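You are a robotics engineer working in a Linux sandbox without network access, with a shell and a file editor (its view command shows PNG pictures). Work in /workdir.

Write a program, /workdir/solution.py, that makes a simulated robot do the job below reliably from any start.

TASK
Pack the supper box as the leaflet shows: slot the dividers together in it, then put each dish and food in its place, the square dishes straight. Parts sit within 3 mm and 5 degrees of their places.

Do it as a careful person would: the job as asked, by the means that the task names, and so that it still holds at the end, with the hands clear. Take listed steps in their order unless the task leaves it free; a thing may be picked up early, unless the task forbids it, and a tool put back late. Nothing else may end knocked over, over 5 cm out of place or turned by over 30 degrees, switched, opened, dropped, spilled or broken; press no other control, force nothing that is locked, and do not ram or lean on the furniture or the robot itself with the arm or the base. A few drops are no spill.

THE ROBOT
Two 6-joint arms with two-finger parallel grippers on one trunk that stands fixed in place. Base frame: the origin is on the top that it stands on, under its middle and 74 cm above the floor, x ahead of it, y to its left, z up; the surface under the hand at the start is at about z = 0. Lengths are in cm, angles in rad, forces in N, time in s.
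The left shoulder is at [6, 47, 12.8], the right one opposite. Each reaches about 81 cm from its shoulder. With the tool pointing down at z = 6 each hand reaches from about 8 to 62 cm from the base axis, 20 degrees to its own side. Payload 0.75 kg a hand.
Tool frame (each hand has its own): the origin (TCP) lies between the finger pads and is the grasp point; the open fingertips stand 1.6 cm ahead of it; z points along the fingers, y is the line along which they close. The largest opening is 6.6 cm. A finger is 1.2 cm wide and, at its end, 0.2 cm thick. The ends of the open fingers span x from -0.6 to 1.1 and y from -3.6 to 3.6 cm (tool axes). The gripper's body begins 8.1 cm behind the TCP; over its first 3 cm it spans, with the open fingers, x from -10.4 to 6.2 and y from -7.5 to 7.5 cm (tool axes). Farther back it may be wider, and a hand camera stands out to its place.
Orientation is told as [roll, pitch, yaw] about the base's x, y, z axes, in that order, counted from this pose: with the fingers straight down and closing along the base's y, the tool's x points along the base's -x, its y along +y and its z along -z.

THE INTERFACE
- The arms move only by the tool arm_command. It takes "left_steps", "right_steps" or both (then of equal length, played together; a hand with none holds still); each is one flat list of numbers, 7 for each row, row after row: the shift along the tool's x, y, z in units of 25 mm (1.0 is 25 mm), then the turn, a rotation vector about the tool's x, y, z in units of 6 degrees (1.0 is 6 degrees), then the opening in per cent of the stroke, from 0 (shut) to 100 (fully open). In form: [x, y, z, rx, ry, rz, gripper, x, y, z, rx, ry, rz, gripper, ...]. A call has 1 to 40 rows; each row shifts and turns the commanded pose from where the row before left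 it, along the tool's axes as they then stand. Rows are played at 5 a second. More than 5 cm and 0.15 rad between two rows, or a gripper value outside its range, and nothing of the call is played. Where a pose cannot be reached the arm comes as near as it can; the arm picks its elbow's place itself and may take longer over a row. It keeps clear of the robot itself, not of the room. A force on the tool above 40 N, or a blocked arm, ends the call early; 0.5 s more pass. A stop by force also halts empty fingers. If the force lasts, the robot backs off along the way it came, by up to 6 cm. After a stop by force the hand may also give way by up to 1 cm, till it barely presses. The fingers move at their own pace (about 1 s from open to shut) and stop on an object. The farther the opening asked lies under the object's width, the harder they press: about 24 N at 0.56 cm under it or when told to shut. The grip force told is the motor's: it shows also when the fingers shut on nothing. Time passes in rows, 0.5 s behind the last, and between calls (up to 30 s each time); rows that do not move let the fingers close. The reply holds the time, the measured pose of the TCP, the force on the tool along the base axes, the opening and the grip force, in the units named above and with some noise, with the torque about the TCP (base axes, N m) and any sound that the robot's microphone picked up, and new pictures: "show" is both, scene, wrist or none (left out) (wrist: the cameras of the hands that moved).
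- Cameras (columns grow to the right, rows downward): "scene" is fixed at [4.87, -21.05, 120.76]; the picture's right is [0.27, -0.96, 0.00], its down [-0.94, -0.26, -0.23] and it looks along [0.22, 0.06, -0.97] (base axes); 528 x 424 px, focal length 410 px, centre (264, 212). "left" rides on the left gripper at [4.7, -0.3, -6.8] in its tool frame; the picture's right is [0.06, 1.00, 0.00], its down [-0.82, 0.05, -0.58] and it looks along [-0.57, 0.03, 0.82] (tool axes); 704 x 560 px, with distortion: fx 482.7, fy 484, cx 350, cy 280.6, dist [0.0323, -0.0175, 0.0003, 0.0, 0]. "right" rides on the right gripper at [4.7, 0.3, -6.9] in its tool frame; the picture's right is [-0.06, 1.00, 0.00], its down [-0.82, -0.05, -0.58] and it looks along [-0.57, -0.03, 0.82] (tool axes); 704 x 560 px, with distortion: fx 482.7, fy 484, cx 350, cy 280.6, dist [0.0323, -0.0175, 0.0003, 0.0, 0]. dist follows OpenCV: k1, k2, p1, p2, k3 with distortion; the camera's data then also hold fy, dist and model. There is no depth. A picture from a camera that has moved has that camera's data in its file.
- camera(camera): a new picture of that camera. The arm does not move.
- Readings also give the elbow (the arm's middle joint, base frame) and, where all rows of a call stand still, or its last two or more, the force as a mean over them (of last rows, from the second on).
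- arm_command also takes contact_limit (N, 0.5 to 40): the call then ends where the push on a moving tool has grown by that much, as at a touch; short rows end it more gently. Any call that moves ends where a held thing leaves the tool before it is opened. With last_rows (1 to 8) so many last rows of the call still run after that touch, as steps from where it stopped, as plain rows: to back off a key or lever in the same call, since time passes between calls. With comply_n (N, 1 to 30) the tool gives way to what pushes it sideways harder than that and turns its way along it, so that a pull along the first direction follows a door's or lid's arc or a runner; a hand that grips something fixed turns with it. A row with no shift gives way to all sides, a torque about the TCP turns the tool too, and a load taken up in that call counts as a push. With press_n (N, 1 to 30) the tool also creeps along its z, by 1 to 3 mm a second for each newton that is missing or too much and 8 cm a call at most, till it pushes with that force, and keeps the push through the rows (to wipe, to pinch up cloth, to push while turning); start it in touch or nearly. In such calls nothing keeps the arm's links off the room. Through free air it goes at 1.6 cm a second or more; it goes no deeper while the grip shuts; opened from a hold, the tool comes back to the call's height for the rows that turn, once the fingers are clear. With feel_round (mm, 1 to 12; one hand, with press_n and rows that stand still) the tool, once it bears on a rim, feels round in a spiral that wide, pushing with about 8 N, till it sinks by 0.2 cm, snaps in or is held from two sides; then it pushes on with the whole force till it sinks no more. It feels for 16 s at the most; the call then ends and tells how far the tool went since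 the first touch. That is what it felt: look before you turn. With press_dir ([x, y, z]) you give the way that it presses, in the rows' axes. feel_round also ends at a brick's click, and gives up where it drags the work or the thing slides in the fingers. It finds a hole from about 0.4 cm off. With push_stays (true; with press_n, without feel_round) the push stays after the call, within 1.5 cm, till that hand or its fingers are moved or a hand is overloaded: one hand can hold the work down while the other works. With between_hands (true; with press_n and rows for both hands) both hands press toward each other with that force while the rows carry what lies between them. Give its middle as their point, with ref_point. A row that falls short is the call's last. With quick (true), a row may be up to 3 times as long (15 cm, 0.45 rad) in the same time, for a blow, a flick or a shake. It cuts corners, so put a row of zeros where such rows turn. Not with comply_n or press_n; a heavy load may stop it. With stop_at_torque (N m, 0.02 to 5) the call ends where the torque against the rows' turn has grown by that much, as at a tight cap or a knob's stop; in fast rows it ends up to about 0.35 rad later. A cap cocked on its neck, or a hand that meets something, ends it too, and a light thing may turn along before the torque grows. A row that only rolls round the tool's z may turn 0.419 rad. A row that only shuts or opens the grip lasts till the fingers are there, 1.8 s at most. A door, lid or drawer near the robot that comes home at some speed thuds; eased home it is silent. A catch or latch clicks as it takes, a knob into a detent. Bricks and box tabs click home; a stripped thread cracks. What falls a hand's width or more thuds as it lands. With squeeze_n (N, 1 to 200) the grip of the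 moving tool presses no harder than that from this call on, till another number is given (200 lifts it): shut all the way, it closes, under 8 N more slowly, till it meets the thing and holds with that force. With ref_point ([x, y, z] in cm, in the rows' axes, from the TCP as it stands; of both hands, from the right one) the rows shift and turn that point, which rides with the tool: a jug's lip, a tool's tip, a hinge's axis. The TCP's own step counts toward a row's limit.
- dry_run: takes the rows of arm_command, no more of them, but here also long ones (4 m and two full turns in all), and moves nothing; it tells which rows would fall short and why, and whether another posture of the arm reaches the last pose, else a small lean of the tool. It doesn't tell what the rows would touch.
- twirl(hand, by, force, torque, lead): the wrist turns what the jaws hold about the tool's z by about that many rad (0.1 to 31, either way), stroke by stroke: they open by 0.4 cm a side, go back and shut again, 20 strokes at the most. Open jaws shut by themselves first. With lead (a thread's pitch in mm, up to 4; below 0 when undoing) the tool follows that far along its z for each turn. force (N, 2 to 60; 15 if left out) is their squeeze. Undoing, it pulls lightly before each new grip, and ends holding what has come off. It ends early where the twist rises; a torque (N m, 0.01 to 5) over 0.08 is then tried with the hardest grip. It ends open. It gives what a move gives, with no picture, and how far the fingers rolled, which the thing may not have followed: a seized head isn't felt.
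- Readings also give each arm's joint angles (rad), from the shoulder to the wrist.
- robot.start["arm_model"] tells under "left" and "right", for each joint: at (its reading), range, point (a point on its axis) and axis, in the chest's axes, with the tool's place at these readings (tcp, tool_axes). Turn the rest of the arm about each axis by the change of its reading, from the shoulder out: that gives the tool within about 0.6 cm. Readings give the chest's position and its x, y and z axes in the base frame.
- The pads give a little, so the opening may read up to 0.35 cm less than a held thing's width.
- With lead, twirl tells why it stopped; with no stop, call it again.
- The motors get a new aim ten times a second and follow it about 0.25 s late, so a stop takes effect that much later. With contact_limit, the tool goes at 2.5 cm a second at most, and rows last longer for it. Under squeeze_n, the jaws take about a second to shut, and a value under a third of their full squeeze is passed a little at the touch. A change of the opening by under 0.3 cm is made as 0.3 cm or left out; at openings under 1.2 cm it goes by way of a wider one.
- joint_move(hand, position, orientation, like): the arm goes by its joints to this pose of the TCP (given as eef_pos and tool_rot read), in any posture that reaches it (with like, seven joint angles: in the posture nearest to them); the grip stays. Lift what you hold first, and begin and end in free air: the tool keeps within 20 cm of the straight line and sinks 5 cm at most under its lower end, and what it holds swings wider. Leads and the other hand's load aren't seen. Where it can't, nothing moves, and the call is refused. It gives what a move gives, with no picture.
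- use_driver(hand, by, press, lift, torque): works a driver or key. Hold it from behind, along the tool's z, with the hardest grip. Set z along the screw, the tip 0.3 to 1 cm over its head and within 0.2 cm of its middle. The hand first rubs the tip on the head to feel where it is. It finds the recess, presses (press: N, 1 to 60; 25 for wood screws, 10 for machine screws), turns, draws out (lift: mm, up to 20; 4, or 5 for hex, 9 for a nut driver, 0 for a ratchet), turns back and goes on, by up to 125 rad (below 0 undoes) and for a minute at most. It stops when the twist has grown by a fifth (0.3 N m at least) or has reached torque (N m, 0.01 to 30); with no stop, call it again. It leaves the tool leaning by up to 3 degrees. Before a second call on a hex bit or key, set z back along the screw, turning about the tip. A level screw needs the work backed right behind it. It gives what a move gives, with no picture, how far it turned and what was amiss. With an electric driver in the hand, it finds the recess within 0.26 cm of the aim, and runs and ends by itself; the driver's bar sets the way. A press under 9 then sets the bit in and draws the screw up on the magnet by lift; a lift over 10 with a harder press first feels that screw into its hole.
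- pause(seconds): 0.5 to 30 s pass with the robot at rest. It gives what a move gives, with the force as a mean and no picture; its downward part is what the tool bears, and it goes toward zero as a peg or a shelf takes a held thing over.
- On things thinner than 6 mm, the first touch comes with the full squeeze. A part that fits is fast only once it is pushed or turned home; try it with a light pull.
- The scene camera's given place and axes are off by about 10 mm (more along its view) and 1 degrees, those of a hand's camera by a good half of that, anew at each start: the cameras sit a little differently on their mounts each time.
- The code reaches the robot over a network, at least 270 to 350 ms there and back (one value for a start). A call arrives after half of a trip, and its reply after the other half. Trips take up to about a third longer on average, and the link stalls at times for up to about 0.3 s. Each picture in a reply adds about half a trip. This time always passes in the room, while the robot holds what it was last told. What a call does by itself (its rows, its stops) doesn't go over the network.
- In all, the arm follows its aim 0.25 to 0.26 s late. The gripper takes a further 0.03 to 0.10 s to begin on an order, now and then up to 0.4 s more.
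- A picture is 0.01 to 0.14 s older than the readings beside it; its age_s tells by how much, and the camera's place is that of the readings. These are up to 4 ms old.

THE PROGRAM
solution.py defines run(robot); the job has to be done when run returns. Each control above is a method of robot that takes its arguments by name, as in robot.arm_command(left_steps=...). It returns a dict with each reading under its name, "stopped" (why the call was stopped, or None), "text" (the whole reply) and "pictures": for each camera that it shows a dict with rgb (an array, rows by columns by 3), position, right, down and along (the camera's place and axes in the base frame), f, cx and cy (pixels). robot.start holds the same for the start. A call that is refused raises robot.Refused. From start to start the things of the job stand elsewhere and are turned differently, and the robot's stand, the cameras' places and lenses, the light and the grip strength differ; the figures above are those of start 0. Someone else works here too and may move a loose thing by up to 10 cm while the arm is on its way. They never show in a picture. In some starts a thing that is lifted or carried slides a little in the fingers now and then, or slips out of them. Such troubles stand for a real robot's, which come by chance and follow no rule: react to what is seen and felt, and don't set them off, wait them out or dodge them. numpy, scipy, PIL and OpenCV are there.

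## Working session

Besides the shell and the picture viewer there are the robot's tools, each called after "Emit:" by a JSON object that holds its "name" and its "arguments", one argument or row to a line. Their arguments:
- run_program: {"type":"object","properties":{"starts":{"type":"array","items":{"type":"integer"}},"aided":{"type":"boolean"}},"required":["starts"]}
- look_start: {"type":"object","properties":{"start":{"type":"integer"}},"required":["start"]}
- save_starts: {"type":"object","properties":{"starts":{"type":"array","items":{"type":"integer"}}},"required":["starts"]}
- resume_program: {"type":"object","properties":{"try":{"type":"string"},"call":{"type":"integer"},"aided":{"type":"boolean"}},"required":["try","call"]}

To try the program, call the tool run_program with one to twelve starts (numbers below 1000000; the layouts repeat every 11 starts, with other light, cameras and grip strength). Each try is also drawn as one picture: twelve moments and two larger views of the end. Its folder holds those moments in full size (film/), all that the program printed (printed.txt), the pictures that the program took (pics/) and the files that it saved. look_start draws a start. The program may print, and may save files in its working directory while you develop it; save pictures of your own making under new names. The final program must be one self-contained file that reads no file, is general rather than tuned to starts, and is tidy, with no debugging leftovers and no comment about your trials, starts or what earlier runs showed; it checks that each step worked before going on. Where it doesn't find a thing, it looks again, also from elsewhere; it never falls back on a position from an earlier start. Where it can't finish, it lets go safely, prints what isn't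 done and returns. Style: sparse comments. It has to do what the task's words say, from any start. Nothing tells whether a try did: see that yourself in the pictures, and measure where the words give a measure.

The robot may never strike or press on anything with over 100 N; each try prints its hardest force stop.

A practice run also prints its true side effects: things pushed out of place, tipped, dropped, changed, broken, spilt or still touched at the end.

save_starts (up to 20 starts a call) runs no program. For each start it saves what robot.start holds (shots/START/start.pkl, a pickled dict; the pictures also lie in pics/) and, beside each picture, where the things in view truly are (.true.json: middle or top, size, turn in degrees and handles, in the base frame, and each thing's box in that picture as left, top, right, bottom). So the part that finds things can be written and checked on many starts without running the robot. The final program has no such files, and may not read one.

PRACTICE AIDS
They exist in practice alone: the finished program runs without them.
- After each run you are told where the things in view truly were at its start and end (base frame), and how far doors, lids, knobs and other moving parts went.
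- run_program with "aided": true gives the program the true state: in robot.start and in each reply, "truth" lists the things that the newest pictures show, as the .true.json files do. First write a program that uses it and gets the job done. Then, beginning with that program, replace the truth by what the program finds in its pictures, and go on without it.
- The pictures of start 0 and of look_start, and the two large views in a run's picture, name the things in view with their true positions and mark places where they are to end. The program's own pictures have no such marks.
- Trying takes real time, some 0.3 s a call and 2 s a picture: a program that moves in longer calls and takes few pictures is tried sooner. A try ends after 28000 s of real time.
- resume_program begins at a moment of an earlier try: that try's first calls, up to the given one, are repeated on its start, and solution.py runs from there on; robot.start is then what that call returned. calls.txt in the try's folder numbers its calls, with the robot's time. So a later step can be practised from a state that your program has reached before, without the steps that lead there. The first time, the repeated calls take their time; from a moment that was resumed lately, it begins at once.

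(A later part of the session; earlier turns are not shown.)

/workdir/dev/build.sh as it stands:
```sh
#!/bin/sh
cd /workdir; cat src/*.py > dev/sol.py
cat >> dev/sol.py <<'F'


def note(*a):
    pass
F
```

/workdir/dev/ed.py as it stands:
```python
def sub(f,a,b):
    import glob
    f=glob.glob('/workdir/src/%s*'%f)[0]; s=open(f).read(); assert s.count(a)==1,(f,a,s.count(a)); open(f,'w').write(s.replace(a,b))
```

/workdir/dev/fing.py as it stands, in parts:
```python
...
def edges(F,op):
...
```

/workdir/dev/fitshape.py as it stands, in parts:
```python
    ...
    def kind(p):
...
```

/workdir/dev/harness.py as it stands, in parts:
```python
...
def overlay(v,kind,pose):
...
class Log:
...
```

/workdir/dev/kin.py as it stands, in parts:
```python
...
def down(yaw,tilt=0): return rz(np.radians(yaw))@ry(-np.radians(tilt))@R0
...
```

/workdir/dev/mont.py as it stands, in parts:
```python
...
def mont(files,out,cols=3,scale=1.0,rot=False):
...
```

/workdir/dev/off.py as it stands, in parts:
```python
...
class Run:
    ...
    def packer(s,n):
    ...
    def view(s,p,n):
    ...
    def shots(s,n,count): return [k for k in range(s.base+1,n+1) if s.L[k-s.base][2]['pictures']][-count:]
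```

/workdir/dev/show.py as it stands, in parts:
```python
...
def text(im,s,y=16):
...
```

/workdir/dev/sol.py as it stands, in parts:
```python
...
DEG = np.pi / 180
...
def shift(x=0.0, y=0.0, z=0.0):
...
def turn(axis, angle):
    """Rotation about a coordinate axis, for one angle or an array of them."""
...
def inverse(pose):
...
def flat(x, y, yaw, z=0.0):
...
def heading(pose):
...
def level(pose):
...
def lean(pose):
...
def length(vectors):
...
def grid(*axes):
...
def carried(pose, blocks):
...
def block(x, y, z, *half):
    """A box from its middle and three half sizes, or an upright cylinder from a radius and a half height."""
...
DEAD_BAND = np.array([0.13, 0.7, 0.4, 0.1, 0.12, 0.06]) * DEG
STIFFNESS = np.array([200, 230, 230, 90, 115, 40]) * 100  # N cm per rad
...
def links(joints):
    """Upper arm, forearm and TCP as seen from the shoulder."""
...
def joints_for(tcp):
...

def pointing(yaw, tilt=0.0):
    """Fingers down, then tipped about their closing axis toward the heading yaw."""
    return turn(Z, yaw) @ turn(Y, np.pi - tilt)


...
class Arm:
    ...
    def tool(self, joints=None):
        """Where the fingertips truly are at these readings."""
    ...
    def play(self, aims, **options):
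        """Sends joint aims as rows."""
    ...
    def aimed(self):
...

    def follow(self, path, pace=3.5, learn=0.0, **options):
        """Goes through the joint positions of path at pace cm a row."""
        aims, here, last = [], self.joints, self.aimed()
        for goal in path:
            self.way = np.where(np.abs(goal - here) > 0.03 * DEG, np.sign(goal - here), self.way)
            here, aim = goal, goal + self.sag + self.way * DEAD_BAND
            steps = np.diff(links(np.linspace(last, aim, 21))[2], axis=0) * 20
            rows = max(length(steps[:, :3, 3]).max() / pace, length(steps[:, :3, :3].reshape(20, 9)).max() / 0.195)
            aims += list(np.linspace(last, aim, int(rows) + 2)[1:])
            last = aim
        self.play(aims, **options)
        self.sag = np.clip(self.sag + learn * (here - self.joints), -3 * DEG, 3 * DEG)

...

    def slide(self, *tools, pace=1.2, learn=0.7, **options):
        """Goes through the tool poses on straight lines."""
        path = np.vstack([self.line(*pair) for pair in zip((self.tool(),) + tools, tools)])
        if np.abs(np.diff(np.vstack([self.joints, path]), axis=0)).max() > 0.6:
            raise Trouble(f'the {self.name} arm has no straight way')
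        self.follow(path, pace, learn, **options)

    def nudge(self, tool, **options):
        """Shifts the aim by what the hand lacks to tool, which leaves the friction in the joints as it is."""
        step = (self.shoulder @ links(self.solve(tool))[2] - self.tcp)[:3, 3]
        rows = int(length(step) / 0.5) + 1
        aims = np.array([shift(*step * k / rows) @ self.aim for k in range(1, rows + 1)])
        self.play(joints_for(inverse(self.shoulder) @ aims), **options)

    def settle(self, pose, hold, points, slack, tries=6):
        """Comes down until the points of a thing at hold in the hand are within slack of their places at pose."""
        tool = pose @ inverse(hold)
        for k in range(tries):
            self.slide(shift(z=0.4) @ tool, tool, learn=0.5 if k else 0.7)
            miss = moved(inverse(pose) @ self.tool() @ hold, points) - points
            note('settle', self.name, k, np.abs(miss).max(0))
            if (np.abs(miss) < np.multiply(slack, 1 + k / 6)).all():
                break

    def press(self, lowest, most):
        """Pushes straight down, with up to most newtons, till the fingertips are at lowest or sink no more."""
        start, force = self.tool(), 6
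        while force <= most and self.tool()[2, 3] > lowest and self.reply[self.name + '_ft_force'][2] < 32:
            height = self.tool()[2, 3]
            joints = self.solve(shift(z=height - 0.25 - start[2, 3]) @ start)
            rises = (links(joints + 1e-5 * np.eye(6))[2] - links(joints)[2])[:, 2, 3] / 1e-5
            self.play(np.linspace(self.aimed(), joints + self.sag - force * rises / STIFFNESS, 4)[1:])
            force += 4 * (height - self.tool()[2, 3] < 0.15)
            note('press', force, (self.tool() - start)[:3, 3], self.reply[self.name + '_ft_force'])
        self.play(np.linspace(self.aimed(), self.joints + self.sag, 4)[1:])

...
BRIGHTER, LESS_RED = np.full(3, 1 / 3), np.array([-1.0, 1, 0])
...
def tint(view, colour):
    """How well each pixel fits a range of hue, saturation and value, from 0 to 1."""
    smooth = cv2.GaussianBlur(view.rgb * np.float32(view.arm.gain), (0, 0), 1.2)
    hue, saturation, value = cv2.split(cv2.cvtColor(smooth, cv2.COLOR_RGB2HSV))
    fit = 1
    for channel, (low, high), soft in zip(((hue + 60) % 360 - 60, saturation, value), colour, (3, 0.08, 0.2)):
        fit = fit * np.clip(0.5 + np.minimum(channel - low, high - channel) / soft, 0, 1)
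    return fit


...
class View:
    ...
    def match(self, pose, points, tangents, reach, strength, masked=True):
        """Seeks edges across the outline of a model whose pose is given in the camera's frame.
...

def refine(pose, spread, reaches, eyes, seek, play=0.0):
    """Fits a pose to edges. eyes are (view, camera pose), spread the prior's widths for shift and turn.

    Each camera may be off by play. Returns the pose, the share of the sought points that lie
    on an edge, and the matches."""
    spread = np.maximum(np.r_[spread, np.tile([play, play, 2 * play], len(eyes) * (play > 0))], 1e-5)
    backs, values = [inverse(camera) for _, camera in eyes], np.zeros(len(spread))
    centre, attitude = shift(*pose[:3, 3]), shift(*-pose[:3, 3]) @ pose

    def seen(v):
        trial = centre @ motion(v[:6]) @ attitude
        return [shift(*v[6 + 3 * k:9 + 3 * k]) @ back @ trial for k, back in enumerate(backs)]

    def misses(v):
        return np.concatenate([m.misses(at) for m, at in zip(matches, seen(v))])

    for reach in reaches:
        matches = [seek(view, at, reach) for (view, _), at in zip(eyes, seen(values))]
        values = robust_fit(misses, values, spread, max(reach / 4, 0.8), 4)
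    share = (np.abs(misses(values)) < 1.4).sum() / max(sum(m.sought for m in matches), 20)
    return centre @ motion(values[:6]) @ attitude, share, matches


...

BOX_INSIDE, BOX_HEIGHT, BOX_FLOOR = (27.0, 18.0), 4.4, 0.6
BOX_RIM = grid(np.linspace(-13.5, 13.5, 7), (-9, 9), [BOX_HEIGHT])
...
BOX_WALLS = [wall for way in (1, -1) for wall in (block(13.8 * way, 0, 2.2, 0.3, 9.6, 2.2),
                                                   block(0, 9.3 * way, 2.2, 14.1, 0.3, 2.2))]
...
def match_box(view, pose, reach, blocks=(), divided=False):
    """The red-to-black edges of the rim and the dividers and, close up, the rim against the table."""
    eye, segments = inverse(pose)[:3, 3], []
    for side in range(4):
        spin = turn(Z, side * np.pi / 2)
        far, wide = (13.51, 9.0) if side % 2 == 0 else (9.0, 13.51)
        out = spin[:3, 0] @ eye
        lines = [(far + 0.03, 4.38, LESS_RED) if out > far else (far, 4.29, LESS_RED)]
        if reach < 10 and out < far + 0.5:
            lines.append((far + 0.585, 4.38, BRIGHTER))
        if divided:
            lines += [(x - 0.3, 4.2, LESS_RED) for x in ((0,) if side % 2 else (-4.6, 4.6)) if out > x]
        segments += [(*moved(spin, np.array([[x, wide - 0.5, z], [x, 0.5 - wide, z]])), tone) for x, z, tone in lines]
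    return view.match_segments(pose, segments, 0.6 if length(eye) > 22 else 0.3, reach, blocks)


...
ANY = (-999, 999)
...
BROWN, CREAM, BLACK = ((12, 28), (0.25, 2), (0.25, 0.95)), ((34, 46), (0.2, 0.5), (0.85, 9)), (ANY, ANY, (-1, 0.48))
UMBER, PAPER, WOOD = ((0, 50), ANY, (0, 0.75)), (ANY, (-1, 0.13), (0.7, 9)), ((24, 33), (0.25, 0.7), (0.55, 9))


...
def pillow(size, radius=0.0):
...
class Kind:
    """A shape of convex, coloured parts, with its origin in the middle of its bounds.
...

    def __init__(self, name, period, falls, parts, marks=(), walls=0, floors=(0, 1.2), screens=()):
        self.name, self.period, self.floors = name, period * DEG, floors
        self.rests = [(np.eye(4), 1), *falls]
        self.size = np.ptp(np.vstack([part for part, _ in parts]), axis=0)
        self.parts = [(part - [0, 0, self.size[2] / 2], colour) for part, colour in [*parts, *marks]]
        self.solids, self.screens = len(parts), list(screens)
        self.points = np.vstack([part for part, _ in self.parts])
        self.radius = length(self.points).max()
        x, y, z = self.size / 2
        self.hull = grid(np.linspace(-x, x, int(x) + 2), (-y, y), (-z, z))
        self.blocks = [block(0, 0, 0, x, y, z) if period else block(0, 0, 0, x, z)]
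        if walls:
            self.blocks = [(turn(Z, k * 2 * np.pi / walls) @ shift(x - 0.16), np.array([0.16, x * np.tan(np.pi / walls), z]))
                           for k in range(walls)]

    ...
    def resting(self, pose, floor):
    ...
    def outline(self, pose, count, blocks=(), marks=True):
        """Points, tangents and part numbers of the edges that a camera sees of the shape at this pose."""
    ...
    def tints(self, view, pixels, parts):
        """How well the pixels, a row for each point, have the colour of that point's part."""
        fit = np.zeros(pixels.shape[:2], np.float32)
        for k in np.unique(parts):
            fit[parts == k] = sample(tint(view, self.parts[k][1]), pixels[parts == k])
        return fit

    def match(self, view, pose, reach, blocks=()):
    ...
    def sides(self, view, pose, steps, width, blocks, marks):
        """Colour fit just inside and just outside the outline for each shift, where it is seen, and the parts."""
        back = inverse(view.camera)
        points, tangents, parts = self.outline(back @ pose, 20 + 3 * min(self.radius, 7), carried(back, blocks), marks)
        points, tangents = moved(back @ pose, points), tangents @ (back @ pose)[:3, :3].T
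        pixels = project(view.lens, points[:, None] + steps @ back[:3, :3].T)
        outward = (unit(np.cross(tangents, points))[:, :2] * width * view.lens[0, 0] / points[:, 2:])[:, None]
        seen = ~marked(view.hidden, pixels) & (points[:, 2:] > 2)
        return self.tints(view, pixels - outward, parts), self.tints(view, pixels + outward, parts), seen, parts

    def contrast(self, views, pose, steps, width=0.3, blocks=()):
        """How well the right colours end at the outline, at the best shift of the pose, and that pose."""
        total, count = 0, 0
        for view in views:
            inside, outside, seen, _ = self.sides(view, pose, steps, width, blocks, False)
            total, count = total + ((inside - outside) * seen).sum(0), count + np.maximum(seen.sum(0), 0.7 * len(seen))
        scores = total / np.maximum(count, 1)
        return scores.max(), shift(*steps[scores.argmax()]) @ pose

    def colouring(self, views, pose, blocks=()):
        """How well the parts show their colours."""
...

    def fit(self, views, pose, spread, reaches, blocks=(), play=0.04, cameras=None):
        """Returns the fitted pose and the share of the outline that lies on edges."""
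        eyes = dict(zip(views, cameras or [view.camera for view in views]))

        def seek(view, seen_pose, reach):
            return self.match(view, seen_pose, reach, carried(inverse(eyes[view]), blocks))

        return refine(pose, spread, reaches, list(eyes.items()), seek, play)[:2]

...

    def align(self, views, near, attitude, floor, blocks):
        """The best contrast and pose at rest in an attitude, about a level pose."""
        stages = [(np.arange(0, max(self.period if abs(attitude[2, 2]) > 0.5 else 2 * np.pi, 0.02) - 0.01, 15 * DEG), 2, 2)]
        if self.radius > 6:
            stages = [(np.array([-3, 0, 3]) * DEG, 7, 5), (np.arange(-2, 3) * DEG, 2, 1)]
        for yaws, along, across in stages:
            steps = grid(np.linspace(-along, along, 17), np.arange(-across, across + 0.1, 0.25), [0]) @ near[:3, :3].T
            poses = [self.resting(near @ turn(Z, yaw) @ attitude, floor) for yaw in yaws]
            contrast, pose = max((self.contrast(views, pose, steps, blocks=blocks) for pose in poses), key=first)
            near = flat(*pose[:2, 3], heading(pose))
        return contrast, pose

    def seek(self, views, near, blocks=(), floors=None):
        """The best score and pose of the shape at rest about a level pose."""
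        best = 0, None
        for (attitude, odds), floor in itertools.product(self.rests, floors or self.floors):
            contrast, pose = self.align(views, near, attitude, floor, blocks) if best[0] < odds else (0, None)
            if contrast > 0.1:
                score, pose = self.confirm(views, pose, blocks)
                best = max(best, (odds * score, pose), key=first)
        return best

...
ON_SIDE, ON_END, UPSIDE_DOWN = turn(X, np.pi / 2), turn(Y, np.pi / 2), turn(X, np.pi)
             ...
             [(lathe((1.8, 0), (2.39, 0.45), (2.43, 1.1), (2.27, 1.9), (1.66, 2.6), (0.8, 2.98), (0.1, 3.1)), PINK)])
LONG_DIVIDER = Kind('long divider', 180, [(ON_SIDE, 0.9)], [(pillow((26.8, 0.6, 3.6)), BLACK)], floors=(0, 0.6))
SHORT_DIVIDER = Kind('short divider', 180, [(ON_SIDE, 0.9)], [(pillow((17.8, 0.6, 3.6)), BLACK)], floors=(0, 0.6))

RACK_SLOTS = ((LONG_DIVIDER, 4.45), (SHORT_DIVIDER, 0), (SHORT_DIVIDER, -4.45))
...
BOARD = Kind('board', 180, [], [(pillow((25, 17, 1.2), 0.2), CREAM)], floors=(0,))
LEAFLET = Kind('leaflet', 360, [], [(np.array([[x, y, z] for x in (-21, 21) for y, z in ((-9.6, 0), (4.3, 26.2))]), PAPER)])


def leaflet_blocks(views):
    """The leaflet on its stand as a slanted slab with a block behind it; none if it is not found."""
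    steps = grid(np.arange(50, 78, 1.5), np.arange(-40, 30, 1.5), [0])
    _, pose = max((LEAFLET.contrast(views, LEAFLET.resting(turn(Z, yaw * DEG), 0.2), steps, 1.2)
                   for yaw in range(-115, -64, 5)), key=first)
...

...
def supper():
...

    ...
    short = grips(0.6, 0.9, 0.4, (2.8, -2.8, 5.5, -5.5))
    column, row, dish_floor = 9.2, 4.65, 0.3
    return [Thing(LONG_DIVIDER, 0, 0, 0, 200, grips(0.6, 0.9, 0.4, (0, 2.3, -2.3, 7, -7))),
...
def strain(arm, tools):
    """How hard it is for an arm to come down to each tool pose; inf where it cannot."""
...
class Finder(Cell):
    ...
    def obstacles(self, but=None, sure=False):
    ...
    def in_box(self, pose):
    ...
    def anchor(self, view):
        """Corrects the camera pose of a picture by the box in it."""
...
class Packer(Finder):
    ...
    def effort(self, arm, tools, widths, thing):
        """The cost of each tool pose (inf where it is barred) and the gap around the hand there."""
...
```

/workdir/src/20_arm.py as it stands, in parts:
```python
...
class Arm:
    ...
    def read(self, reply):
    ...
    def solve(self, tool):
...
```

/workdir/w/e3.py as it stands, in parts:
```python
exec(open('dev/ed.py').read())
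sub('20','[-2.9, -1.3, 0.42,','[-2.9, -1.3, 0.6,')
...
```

View /workdir/w/m.jpg

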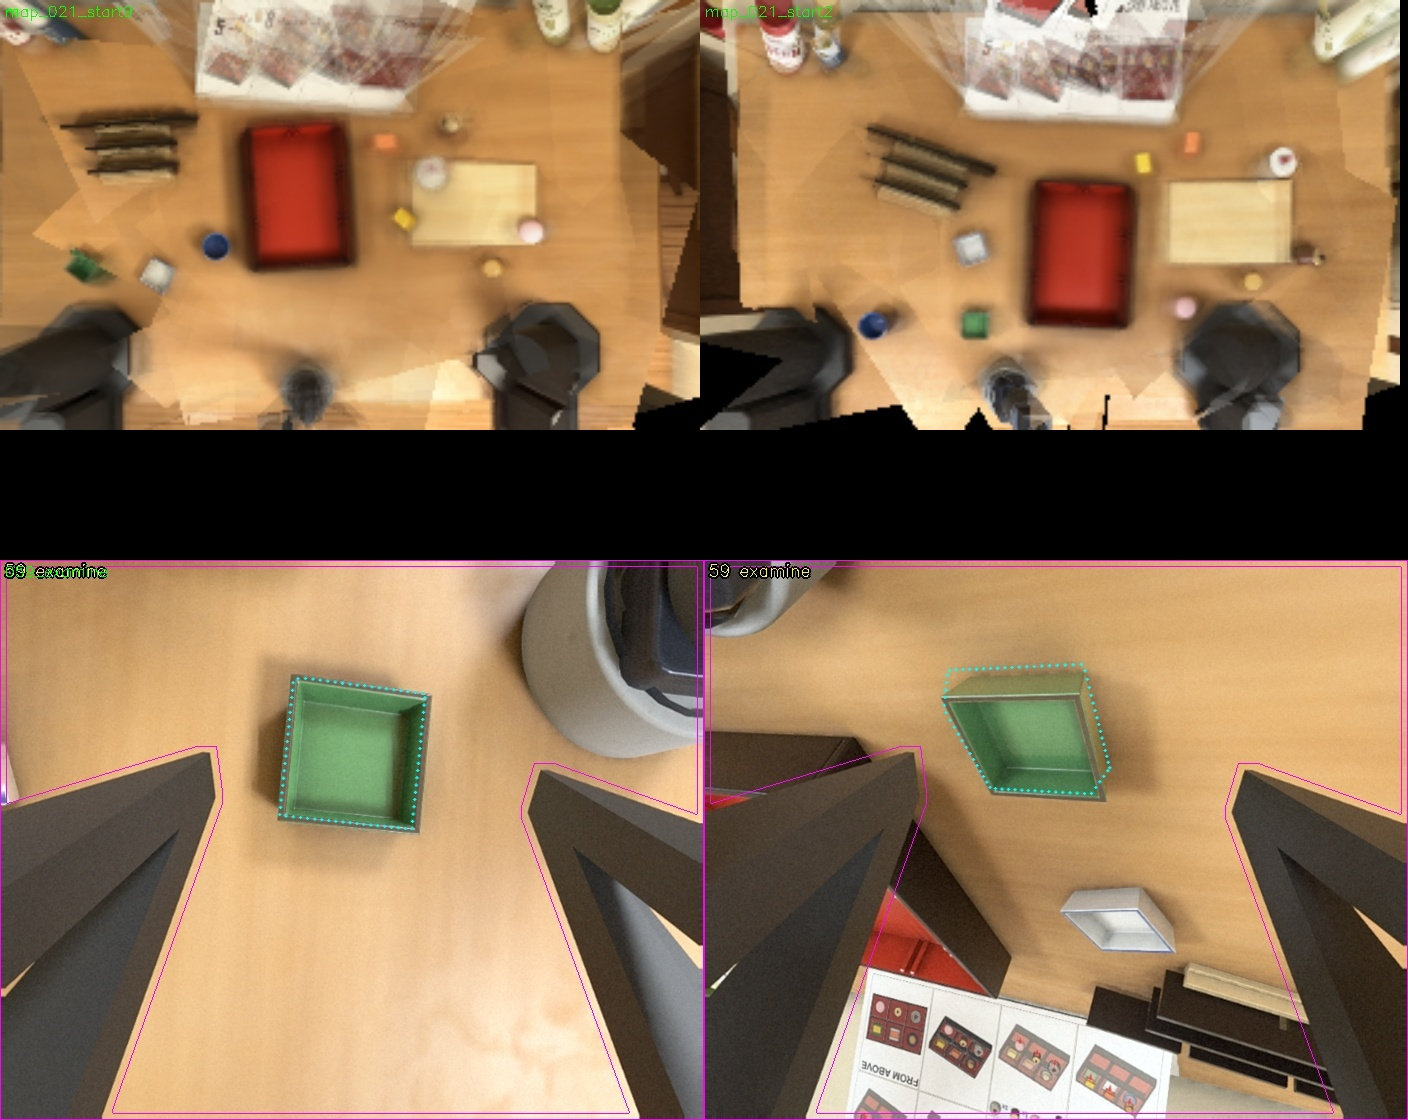

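```bash
cd /workdir; cat > w/t3.py <<'EOF'
exec(open('/workdir/dev/off.py').read())
ims=[]
for name in sys.argv[1:]:
    r=Run(name); p=r.packer(1); n=int(open(r.dir+'/log.txt').readline().split()[0])
    views=[r.view(p,k) for k in r.shots(n,99)]
    steps = grid(np.arange(50, 78, 1.5), np.arange(-40, 30, 1.5), [0]); t0=time.time()
    c, pose = max((LEAFLET.contrast(views, LEAFLET.resting(turn(Z, yaw * DEG), 0.2), steps, 1.2) for yaw in range(-115, -64, 5)), key=first)
    t1=time.time()-t0
    vs = sorted(views, key=lambda view: -LEAFLET.contrast([view], pose, np.zeros((1, 3)), 1.2)[0])[:5]
    p2, share = LEAFLET.fit(vs, pose, [2, 2, 0, 0, 0, 0.1], (25, 12, 6, 3), play=0.1)
    T=r.L[n][2]['truth']; T=[t for k in range(n) for t in r.L[k][2].get('truth') or [] if t['name']=='leaflet'][:1]
    print(name,round(c,2),round(t1),pose[:3,3],heading(pose)/DEG,round(share,2),p2[:3,3],heading(p2)/DEG,T[0]['centre'] if T else '',T[0]['yaw'] if T else '',[round(LEAFLET.contrast([v], p2, np.zeros((1, 3)), 1.2)[0],2) for v in vs])
    if name.endswith('2'): ims=[harness.overlay(v,LEAFLET,p2) for v in vs]+[harness.overlay(vs[0],LEAFLET,pose)]
mont(ims,'w/m.jpg',3,.6)
EOF
python3 w/t3.py 021_start9 021_start2 021_start0 021_start6 021_start8
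```

```text
021_start9 0.08 2 [71.   0.5 13.3] -95.0 0.86 [68.53  0.99 13.3 ] -93.44597752486985 [68.2, 0.2, 13.3] -94.0 [np.float64(0.9), np.float64(0.78), np.float64(0.72), np.float64(0.31), np.float64(0.41)]
021_start2 0.04 2 [ 71.  -14.5  13.3] -95.0 0.47 [ 69.95 -14.07  13.3 ] -93.73483490023868 [65.2, -13.3, 13.3] -93.0 [np.float64(0.18), np.float64(0.19), np.float64(0.0), np.float64(0.0), np.float64(0.0)]
021_start0 0.08 2 [ 69.5 -11.5  13.3] -90.0 0.86 [ 65.77 -12.86  13.3 ] -89.8127190900968 [65.6, -13.1, 13.3] -90.0 [np.float64(0.95), np.float64(0.7), np.float64(0.71), np.float64(0.29), np.float64(0.48)]
021_start6 0.07 2 [ 69.5 -16.   13.3] -75.0 0.91 [ 70.07 -14.13  13.3 ] -88.53358369268645 [70.2, -14.3, 13.3] -89.0 [np.float64(0.93), np.float64(0.8), np.float64(0.74), np.float64(0.5), np.float64(0.46)]
021_start8 0.09 2 [68.   6.5 13.3] -90.0 0.82 [66.6   7.11 13.3 ] -89.87654763108353 [66.0, 7.0, 13.3] -90.0 [np.float64(0.47), np.float64(0.37), np.float64(0.27), np.float64(0.28), np.float64(0.45)]
```

View /workdir/w/m.jpg

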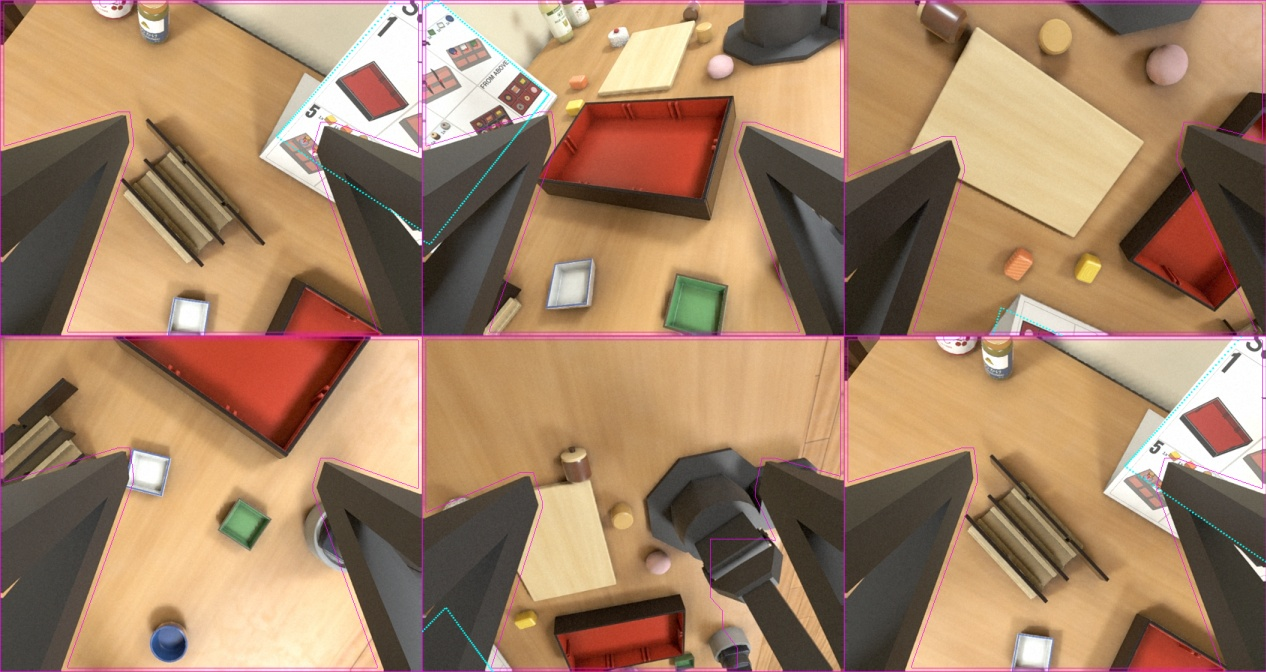

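```bash
cd /workdir; cat > w/t4.py <<'EOF'
exec(open('/workdir/dev/off.py').read())
r=Run('021_start6')
print([j['range'] for j in r.L[0][2]['arm_model']['left']['joints']] if 'joints' in r.L[0][2]['arm_model']['left'] else r.L[0][2]['arm_model']['left'])
for n in (179,193):
    p=r.packer(n); arm=[a for a in p.arms if a.held][0]; th=arm.held
    print(n,arm.name,inverse(arm.hold)[:3,3],lean(arm.hold@UPSIDE_DOWN)/DEG)
    for pl in p.box@th.place@th.spins:
        t=pl@inverse(arm.hold); print(arm.solve(t),arm.solve(shift(z=7)@t),strain(arm,t),p.effort(arm,t[None],.6,th))
EOF
python3 w/t4.py
```

```text
{'at': [0.93131, 0.40108, 0.0, 1.054, 0.00052, 1.70205, 0.92468], 'range': [[-3.05433, 3.05433], [-1.81514, 1.22173], [0.0, 0.0], [0.03491, 3.10669], [-3.05433, 3.05433], [-1.8326, 2.19911], [-3.05433, 3.05433]], 'point': [[6.0, 47.0, -4.8], [6.0, 47.0, 0.0], [6.0, 47.0, 0.0], [16.26, 33.2, 25.3], [28.12, 17.26, 27.61], [34.04, 9.29, 28.76], [33.94, 9.42, 18.29]], 'axis': [[0.0, 0.0, -1.0], [0.8024, 0.5968, 0.0], [0.0, 0.0, 0.0], [0.8024, 0.5968, 0.0], [-0.5928, 0.797, -0.1155], [0.8024, 0.5968, -0.0005], [0.0096, -0.012, 0.9999]], 'slides': [False, False, False, False, False, False, False], 'tcp': [33.86, 9.53, 8.79], 'tool_axes': [[-0.9999, 0.0059, 0.0089], [0.006, 0.9999, 0.012], [-0.0088, 0.012, -0.9999]]}
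179 right [-5.5   0.    0.01] 50.00000000000001
[ 0.63  1.31  0.2   0.62  2.33 -2.36] [ 0.63  1.21  0.2   0.68  2.42 -2.27] inf (array([inf]), array([-1.]))
[ 1.31  0.3   2.15 -1.25  0.8   2.23] [ 1.31  0.13  2.09 -1.07  0.88  1.95] 0.21030433767175524 (array([inf]), array([-0.21]))
193 left [2.84 0.   1.16] 0.0
[-1.13  1.18  0.2  -0.07  1.73  1.88] [-1.13  1.07  0.2  -0.07  1.83  1.88] inf (array([inf]), array([-1.]))
[-1.03  1.18  0.2  -0.07  1.72 -1.17] [-1.03  1.08  0.2  -0.07  1.82 -1.17] inf (array([inf]), array([-1.]))
```

```bash
cd /workdir; cp dev/sol.py w/sol_021.py; cat > w/e4.py <<'EOF'
exec(open('dev/ed.py').read())
def cut(f,a,b,new):
    import glob
    s=open(glob.glob('/workdir/src/%s*'%f)[0]).read(); i=s.index(a); j=s.index(b,i) if b else len(s); sub(f,s[i:j],new)
# arm
sub('20','''def pointing(''','''def bearing(joints):
    """How far the aim must lead the joints for each newton with which the hand is to push down."""
    return (links(joints)[2] - links(joints + 1e-5 * np.eye(6))[2])[:, 2, 3] / 1e-5 / STIFFNESS


def pointing(''')
sub('20','''learn=0.0, **options):
        """Goes through the joint positions of path at pace cm a row."""''','''learn=0.0, force=0.0):
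        """Goes through the joint positions of path at pace cm a row, pushing down with force."""''')
sub('20','goal + self.sag + self.way * DEAD_BAND\n','goal + self.sag + self.way * DEAD_BAND + force * bearing(goal)\n')
sub('20','''        self.play(aims, **options)
        self.sag''','''        self.play(aims)
        self.sag''')
sub('20','pace=1.2, learn=0.7, **options):','pace=1.2, learn=0.7, force=0.0):')
sub('20','self.follow(path, pace, learn, **options)','self.follow(path, pace, learn, force)')
cut('20','    def nudge(','    def settle(','''    def nudge(self, tool, tries=1):
        """Shifts the aim by what the hand lacks to tool, which leaves the friction in the joints as it is."""
        for _ in range(tries):
            step = (self.shoulder @ links(self.solve(tool))[2] - self.tcp)[:3, 3]
            if length(step) < 0.15:
                break
            rows = int(length(step) / 0.5) + 1
            aims = np.array([shift(*step * k / rows) @ self.aim for k in range(1, rows + 1)])
            self.play(joints_for(inverse(self.shoulder) @ aims))

''')
cut('20','            rises = (links','            force += 4','''            self.play(np.linspace(self.aimed(), joints + self.sag + force * bearing(joints), 4)[1:])
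''')
sub('20',"[2] < 32:","[2] < 33:")
# view
sub('30','hue, saturation and value, from 0 to 1','hue, saturation, value and chroma, from 0 to 1')
sub('30','''    fit = 1
    for channel, (low, high), soft in zip(((hue + 60) % 360 - 60, saturation, value), colour, (3, 0.08, 0.2)):''','''    fit, channels = 1, ((hue + 60) % 360 - 60, saturation, value, saturation * value)
    for channel, (low, high), soft in zip(channels, colour, (3, 0.08, 0.2, 0.12)):''')
sub('30','''seek, play=0.0):
    """Fits a pose to edges. eyes are (view, camera pose), spread the prior's widths for shift and turn.
''','''seek, play=0.0, frame=np.eye(4)):
    """Fits a pose to edges. eyes are (view, camera pose), spread the prior's widths along the axes of frame.
''')
sub('30','''    centre, attitude = shift(*pose[:3, 3]), shift(*-pose[:3, 3]) @ pose
''','''    centre = shift(*(pose - frame)[:3, 3]) @ frame
    attitude = inverse(centre) @ pose
''')
# things
sub('50','''((24, 33), (0.25, 0.7), (0.55, 9))
''','''(ANY, ANY, ANY, (-1, 0.25))
''')
sub('50','UMBER, PAPER, WOOD =','UMBER, PAPER, GLOSS =')
sub('50','floors=(0, 1.2), screens=()):\n        self.name, self.period, self.floors = name, period * DEG, floors','floors=(0, 1.2), screens=(), sheen=None):\n        self.name, self.period, self.floors, self.sheen = name, period * DEG, floors, sheen')
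sub('50','tint(view, self.parts[k][1]), pixels','tint(view, self.sheen or self.parts[k][1]), pixels')
sub('50','''        points, tangents, parts = self.outline(back @ pose, 20 + 3 * min(self.radius, 7), carried(back, blocks), marks)
''','''        count = (20 + 3 * min(self.radius, 7)) * np.clip(0.3 / width, 0.5, 2)
        points, tangents, parts = self.outline(back @ pose, count, carried(back, blocks), marks)
''')
sub('50','width=0.3, blocks=()):','width=0.3, blocks=(), fees=0.0):')
sub('50','scores = total / np.maximum(count, 1)\n','scores = total / np.maximum(count, 1) - fees\n')
cut('50','    def fit(','    def align(','''    def fit(self, views, pose, spread, reaches, blocks=(), play=0.04, frame=np.eye(4)):
        """Returns the fitted pose and the share of the outline that lies on edges."""
        screens = {view: carried(inverse(view.camera), blocks) for view in views}
        return refine(pose, spread, reaches, [(view, view.camera) for view in views],
                      lambda view, at, reach: self.match(view, at, reach, screens[view]), play, frame)[:2]

    def fit_strip(self, views, pose, across, blocks=(), play=0.02):
        """Fits a divider: first its long edges, then its ends, which are easily taken for the box's rim."""
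        spread = [0.01, across, 0.6, 0.02, 0.08, across / 12]
        pose, _ = self.fit(views, pose, spread, (25, 12, 6, 3), blocks, play, level(pose))
        slips = np.linspace(-2, 2, 41)
        _, pose = self.contrast(views, pose, slips[:, None] * pose[:3, 0], 0.15, blocks, 0.012 * slips ** 2)
        return self.fit(views, pose, [0.1, 0.1, 0.2, 0.01, 0.02, 0.01], (5, 3, 3), blocks, play, level(pose))

    def confirm(self, views, pose, blocks):
        """Fits the shape at rest close to a pose; returns a score up to 1 and the pose."""
        pose, share = self.fit(views, pose, [1, 1, 0.06, 0.01, 0.01, 0.3], (9, 5, 3, 3), blocks)
        if 0.3 < share < 0.8 and len(views) > 1:
            loose = [1, 1, 0.6] + [0.8 / self.radius] * 3
            leaning, better = self.fit(views, pose, loose, (9, 9, 5, 3, 3), blocks)
            pose, share = (leaning, better - 0.12) if better - 0.12 > share else (pose, share)
        contrast, _ = self.contrast(views, pose, np.zeros((1, 3)), blocks=blocks)
        _, odds = max(self.rests, key=lambda rest: np.abs(rest[0][2, :2]) @ np.abs(pose[2, :2]) + rest[0][2, 2] * pose[2, 2])
        return odds * share * self.colouring(views, pose, blocks) * min(1, 0.4 + 1.5 * contrast), pose

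''')
sub('50','''                score, pose = self.confirm(views, pose, blocks)
                best = max(best, (odds * score, pose), key=first)
''','''                best = max(best, self.confirm(views, pose, blocks), key=first)
''')
sub('50','''LONG_DIVIDER = Kind('long divider', 180, [(ON_SIDE, 0.9)], [(pillow((26.8, 0.6, 3.6)), BLACK)], floors=(0, 0.6))
SHORT_DIVIDER = Kind('short divider', 180, [(ON_SIDE, 0.9)], [(pillow((17.8, 0.6, 3.6)), BLACK)], floors=(0, 0.6))
''','''LONG_DIVIDER, SHORT_DIVIDER = (
    Kind(name, 180, [(ON_SIDE, 0.9)], [(pillow((span, 0.6, 3.6)), BLACK)], floors=(0, 0.6), sheen=GLOSS)
    for name, span in (('long divider', 26.8), ('short divider', 17.8)))
''')
cut('50','def leaflet_blocks',None,'''def spot_leaflet(views):
    """The pose of the leaflet, which faces the robot from the far side, and the share of its outline seen."""
    pose = shift(65, -5, 13.3)
    for reach in ((15, 36), (7.5, 7.5)):
        steps = grid(*[np.arange(-far, far + 1, 1.5) for far in reach], [0])
        _, pose = max((LEAFLET.contrast(views, flat(*pose[:2, 3], yaw * DEG, 13.3), steps, 1.2)
                       for yaw in range(-115, -64, 5)), key=first)
    views = sorted(views, key=lambda view: -LEAFLET.contrast([view], pose, np.zeros((1, 3)), 1.2)[0])[:5]
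    return LEAFLET.fit(views, pose, [2, 2, 0, 0, 0, 0.1], (25, 12, 6, 3), play=0.1)
''')
sub('50','''(4.3, 26.2))]), PAPER)])
''','''(4.3, 26.2))]), PAPER)])
LEAFLET_STAND = [(shift(y=-2.65) @ turn(X, 62 * DEG) @ shift(z=-2), np.array([21.2, 15, 2.1])), block(0, 4, -3, 21.2, 6, 10)]
''')
sub('40','BOX_INSIDE, BOX_HEIGHT, BOX_FLOOR = (27.0, 18.0), 4.4, 0.6','BOX_INSIDE, BOX_HEIGHT, BOX_FLOOR, SLOT_TOP = (27.0, 18.0), 4.4, 0.6, 4.2')
sub('40','(x - 0.3, 4.2, LESS_RED)','(x - 0.3, SLOT_TOP, LESS_RED)')
sub('70','9.2, 4.65, 0.3','9.2, 4.65, 0.52')
open('dev/ed.py','a').write('''
def cut(f,a,b,new):
    import glob
    s=open(glob.glob('/workdir/src/%s*'%f)[0]).read(); i=s.index(a); j=s.index(b,i) if b else len(s); sub(f,s[i:j],new)
''')
EOF
python3 w/e4.py; sh dev/build.sh; cat > w/t5.py <<'EOF'
exec(open('/workdir/dev/off.py').read())
import re
def truth(r,p,n,kind,near):
    class L: pass
    lg=harness.Log.__new__(harness.Log); lg.p=p; lg.r=L(); lg.r.last=r.L[n-r.base][2]; lg.r.truth={t['name']:t for k in range(max(0,n-r.base-6),n-r.base+1) for t in r.L[k][2].get('truth') or []}
    return lg.truth(kind,near),lg.d
if __name__=='__main__':
  E=[];ims=[]
  for name in sys.argv[1:]:
    r=Run(name)
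    for l in open(r.dir+'/log.txt'):
        m=re.match(r'(\d+) \S+ \S+ (watch|examine) (long|short) divider (\S+) <(\S+) (\S+) (\S+) y(\S+) t(\S+)>.*TRUE (.*)',l)
        if not m: continue
        n=int(m[1]); p=r.packer(n-1); kind=LONG_DIVIDER if m[3]=='long' else SHORT_DIVIDER; old=flat(float(m[5]),float(m[6]),float(m[8])*DEG,float(m[7]))
        if not p.in_box(old) or abs(float(re.findall(r'[-\d.]+',m[10])[1]))>3: continue
        views=[r.view(p,k) for k in r.shots(n,2)]
        if m[2]=='watch': arm=[a for a in p.arms if a.held][0]; pose=arm.tool()@arm.hold; blocks=carried(p.box,BOX_WALLS)
        else: th=min([t for t in p.things[:3] if t.kind is kind and t.pose is not None],key=lambda t:length((t.pose-old)[:3,3])); pose=th.pose; blocks=p.obstacles(th,True)
        p.find_box=lambda:None
        try:
            for v in views: p.anchor(v)
        except Trouble: continue
        seen,share=kind.fit_strip(views,pose,.5 if m[2]=='watch' else .1,blocks); s,d=truth(r,p,n,kind,seen); E.append(d)
        print(name,n,m[2][0],m[3],m[4],m[10],'->','%.2f'%share,s,'t%.1f'%(lean(seen)/DEG))
        if np.abs(d).max()>.22: ims+=[show.text(harness.overlay(v,kind,seen),'%s %d'%(name,n)) for v in views]
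  print(np.sqrt((np.array(E)**2).mean(0)),np.median(np.abs(E),0),np.mean(E,0))
  if ims: mont(ims[:8],'w/m.jpg',2,.9)
EOF
python3 w/t5.py 020 021_start6 021_start8 021_start0
```

```text
020 112 w long 0.98 d[-0.1 -0.02 -0.14] y0.5 t0 -> 0.97  TRUE d[-0.09 -0.03 -0.14] y0.5 t0 t1.4
020 138 e long 0.95 d[-0.11 0.16 0.1 ] y0.0 t0 -> 0.95  TRUE d[-0.13 0.18 0.04] y0.0 t0 t3.3
020 156 w short 0.94 d[-0.01 -0. -0.04] y0.6 t1 -> 0.94  TRUE d[-0.07 -0.04 -0.12] y0.6 t1 t0.8
020 178 e short 0.89 d[ 0.03 -0.05 0.01] y-0.0 t6 -> 0.86  TRUE d[ 0.09 -0.05 0.04] y-0.1 t6 t5.6
020 199 e short 0.89 d[-0.03 0.02 0.04] y0.2 t3 -> 0.81  TRUE d[-0.58 0.01 -0.09] y-0.1 t3 t2.9
020 216 e short 0.87 d[ 0.05 -0.31 0.52] y0.1 t1 -> 0.78  TRUE d[-0.6 -0.12 -0.03] y0.2 t1 t0.9
020 234 w short 0.78 d[ 1.3 0.11 -0.14] y1.1 t0 -> 0.90  TRUE d[-0.14 0.07 -0.09] y0.6 t0 t0.4
020 251 e short 0.66 d[1.04 0.06 0.13] y0.6 t8 -> 0.77  TRUE d[0.05 0.17 0.01] y0.6 t8 t10.2
020 264 e short 0.66 d[0.74 0.07 0.33] y0.4 t8 -> 0.76  TRUE d[ 0.07 0.28 -0.09] y0.1 t8 t12.4
020 277 e short 0.88 d[ 0.17 -0.04 0.09] y0.2 t8 -> 0.96  TRUE d[ 0.11 -0.04 0.06] y0.3 t8 t7.6
020 306 w short 0.62 d[0.99 0.31 0.2 ] y1.4 t6 -> 0.88  TRUE d[0.53 0.23 0.18] y0.7 t6 t6.2
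020 325 e short 0.84 d[ 0.57 -0.01 0.09] y0.1 t8 -> 0.92  TRUE d[ 0.01 0. -0.02] y0.1 t8 t7.5
020 329 e short 0.87 d[0.31 0.06 0.06] y0.2 t8 -> 0.94  TRUE d[-0. 0.07 -0.01] y0.1 t8 t7.8
020 334 e short 0.74 d[ 0. -0.01 -0.02] y0.2 t8 -> 0.76  TRUE d[-0.02 -0.02 -0.01] y0.2 t8 t8.4
020 339 e short 0.78 d[-0.05 -0.07 0.03] y0.2 t8 -> 0.97  TRUE d[-0.03 -0.01 0. ] y0.2 t8 t8.2
021_start6 112 w long 0.97 d[-0.04 -0. -0.09] y-0.5 t1 -> 0.97  TRUE d[-0.03 -0. -0.08] y-0.5 t1 t1.4
021_start6 137 e long 0.91 d[ 0.17 0.04 -0.3 ] y0.1 t1 -> 0.88  TRUE d[ 0.13 -0.38 -0.34] y0.7 t1 t13.8
021_start6 153 e long 0.77 d[ 0.19 -0.1 0.55] y0.1 t0 -> 0.90  TRUE d[-0.11 -0.02 -0.05] y0.0 t0 t0.4
021_start6 185 w short 0.97 d[-0.03 -0.38 0.38] y0.1 t14 -> 0.85  TRUE d[ 0.12 -0.13 0.04] y0.1 t14 t14.1
021_start6 213 w short 0.94 d[ 0.03 -0.03 -0.04] y-0.6 t1 -> 0.94  TRUE d[ 0.03 -0.03 -0.06] y-0.4 t1 t1.6
021_start6 239 e short 0.89 d[-0.08 -0.01 0.03] y0.1 t8 -> 0.88  TRUE d[-0.09 0.01 -0.01] y0.1 t8 t7.4
021_start6 261 e short 0.75 d[-0.06 -0.04 0.13] y-0.2 t3 -> 0.75  TRUE d[-0.15 -0.04 0.16] y-0.4 t3 t5.8
021_start6 280 e short 0.70 d[-0.19 0.05 0.37] y-0.1 t1 -> 0.82  TRUE d[ 0.06 0.07 -0.17] y-0.2 t1 t0.8
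021_start6 298 w short 0.84 d[-0.05 -0.01 0.04] y-0.6 t1 -> 0.84  TRUE d[-0.04 -0.02 0.05] y-0.5 t1 t1.7
021_start6 320 e short 0.86 d[ 0. -0.04 -0.07] y-0.0 t7 -> 0.85  TRUE d[ 0.02 -0. -0.1 ] y-0.0 t7 t6.8
021_start6 340 e short 0.83 d[ 0.15 -0. -0.08] y-0.0 t4 -> 0.78  TRUE d[-0.02 -0.21 -0.09] y0.1 t4 t9.2
021_start6 358 e short 0.77 d[-0.04 0.1 -0.43] y-0.0 t1 -> 0.75  TRUE d[-0.43 0.06 -0.29] y0.0 t1 t1.8
021_start6 373 e short 0.65 d[ 0.06 -0.18 0.75] y-0.1 t0 -> 0.75  TRUE d[ 0.13 -0.02 -0.04] y-0.2 t0 t0.4
021_start8 110 w long 0.88 d[-0.02 -0.13 -0. ] y0.9 t1 -> 0.69  TRUE d[-0.07 0.08 -0.4 ] y-0.4 t1 t2.1
021_start8 131 e long 0.71 d[-0.1 -0.08 -0.17] y0.3 t6 -> 0.88  TRUE d[-0.32 0.04 0.09] y0.3 t6 t8.0
021_start8 145 e long 0.76 d[-0.1 -0.06 -0.16] y0.2 t6 -> 0.75  TRUE d[-0.02 0.05 -0.05] y0.4 t6 t8.9
021_start0 112 w long 0.96 d[-0.04 0.01 -0.07] y0.0 t1 -> 0.96  TRUE d[-0.01 0.01 -0.08] y0.0 t1 t2.3
021_start0 136 e long 0.83 d[-0.03 -0.03 0.04] y-0.2 t7 -> 0.84  TRUE d[-0.1 -0.02 0.01] y-0.2 t7 t6.4
021_start0 151 e long 0.88 d[-0.06 -0.02 -0.1 ] y-0.2 t7 -> 0.71  TRUE d[ 0.22 -0.26 -0.01] y-0.2 t7 t9.6
021_start0 169 e long 0.83 d[ 0.1 -0.07 0.07] y0.0 t1 -> 0.85  TRUE d[ 0.01 -0.09 0.17] y0.2 t1 t0.4
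021_start0 188 w short 0.97 d[-0.01 -0.08 -0.07] y-0.7 t1 -> 0.97  TRUE d[-0.03 -0.06 -0.1 ] y-0.7 t1 t1.4
021_start0 214 e short 0.93 d[ 0. -0.02 0.03] y0.1 t9 -> 0.94  TRUE d[ 0.04 -0.03 0.01] y0.1 t9 t9.1
021_start0 230 e short 0.92 d[ 0. -0.02 0.07] y0.1 t9 -> 0.93  TRUE d[-0.03 -0.02 0.03] y0.1 t9 t9.0
021_start0 244 e short 0.93 d[0.04 0.02 0.04] y0.1 t9 -> 0.93  TRUE d[0.03 0.02 0.04] y0.1 t9 t9.3
021_start0 259 e short 0.91 d[-0. 0.03 -0.07] y0.1 t9 -> 0.97  TRUE d[ 0.03 -0.23 -0.09] y0.1 t9 t11.5
021_start0 275 e short 0.91 d[-0.05 -0.04 0.05] y-0.0 t9 -> 0.91  TRUE d[ 0.01 -0.05 0.03] y-0.1 t9 t9.1
021_start0 289 e short 0.91 d[0.03 0.05 0.08] y0.0 t9 -> 0.91  TRUE d[0.03 0.04 0.04] y0.0 t9 t9.2
021_start0 303 e short 0.92 d[-0.03 0.1 0.06] y-0.0 t9 -> 0.90  TRUE d[-0.05 0.07 0.02] y0.0 t9 t9.1
021_start0 316 e short 0.70 d[0.02 0.07 0.22] y-0.3 t9 -> 0.92  TRUE d[-0.04 0.07 0.04] y-0.0 t9 t9.1
021_start0 329 e short 0.91 d[0.04 0.09 0.09] y0.0 t9 -> 0.90  TRUE d[-0.03 0.07 0.03] y0.1 t9 t9.2
021_start0 343 e short 0.93 d[-0.05 0.1 0.06] y1.1 t9 -> 0.92  TRUE d[-0.06 0.08 0.03] y1.1 t9 t9.2
021_start0 358 e short 0.85 d[0.08 0.08 0.06] y-0.1 t9 -> 0.78  TRUE d[-0.01 -0.03 0.03] y-0.1 t9 t9.5
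021_start0 368 e short 0.93 d[-0. 0.07 0.15] y0.1 t9 -> 0.94  TRUE d[0.01 0.06 0.11] y0.1 t9 t8.9
021_start0 381 e short 0.77 d[-0.02 0.01 0.04] y-0.1 t9 -> 0.81  TRUE d[ 0.01 -0.12 -0.01] y-0.1 t9 t9.6
021_start0 395 e short 0.94 d[ 0.02 -0.06 0.06] y-0.0 t9 -> 0.92  TRUE d[-0.03 -0.05 0.02] y-0.0 t9 t8.9
[0.17 0.11 0.11] [0.05 0.05 0.04] [-0.03 -0.01 -0.03]
```

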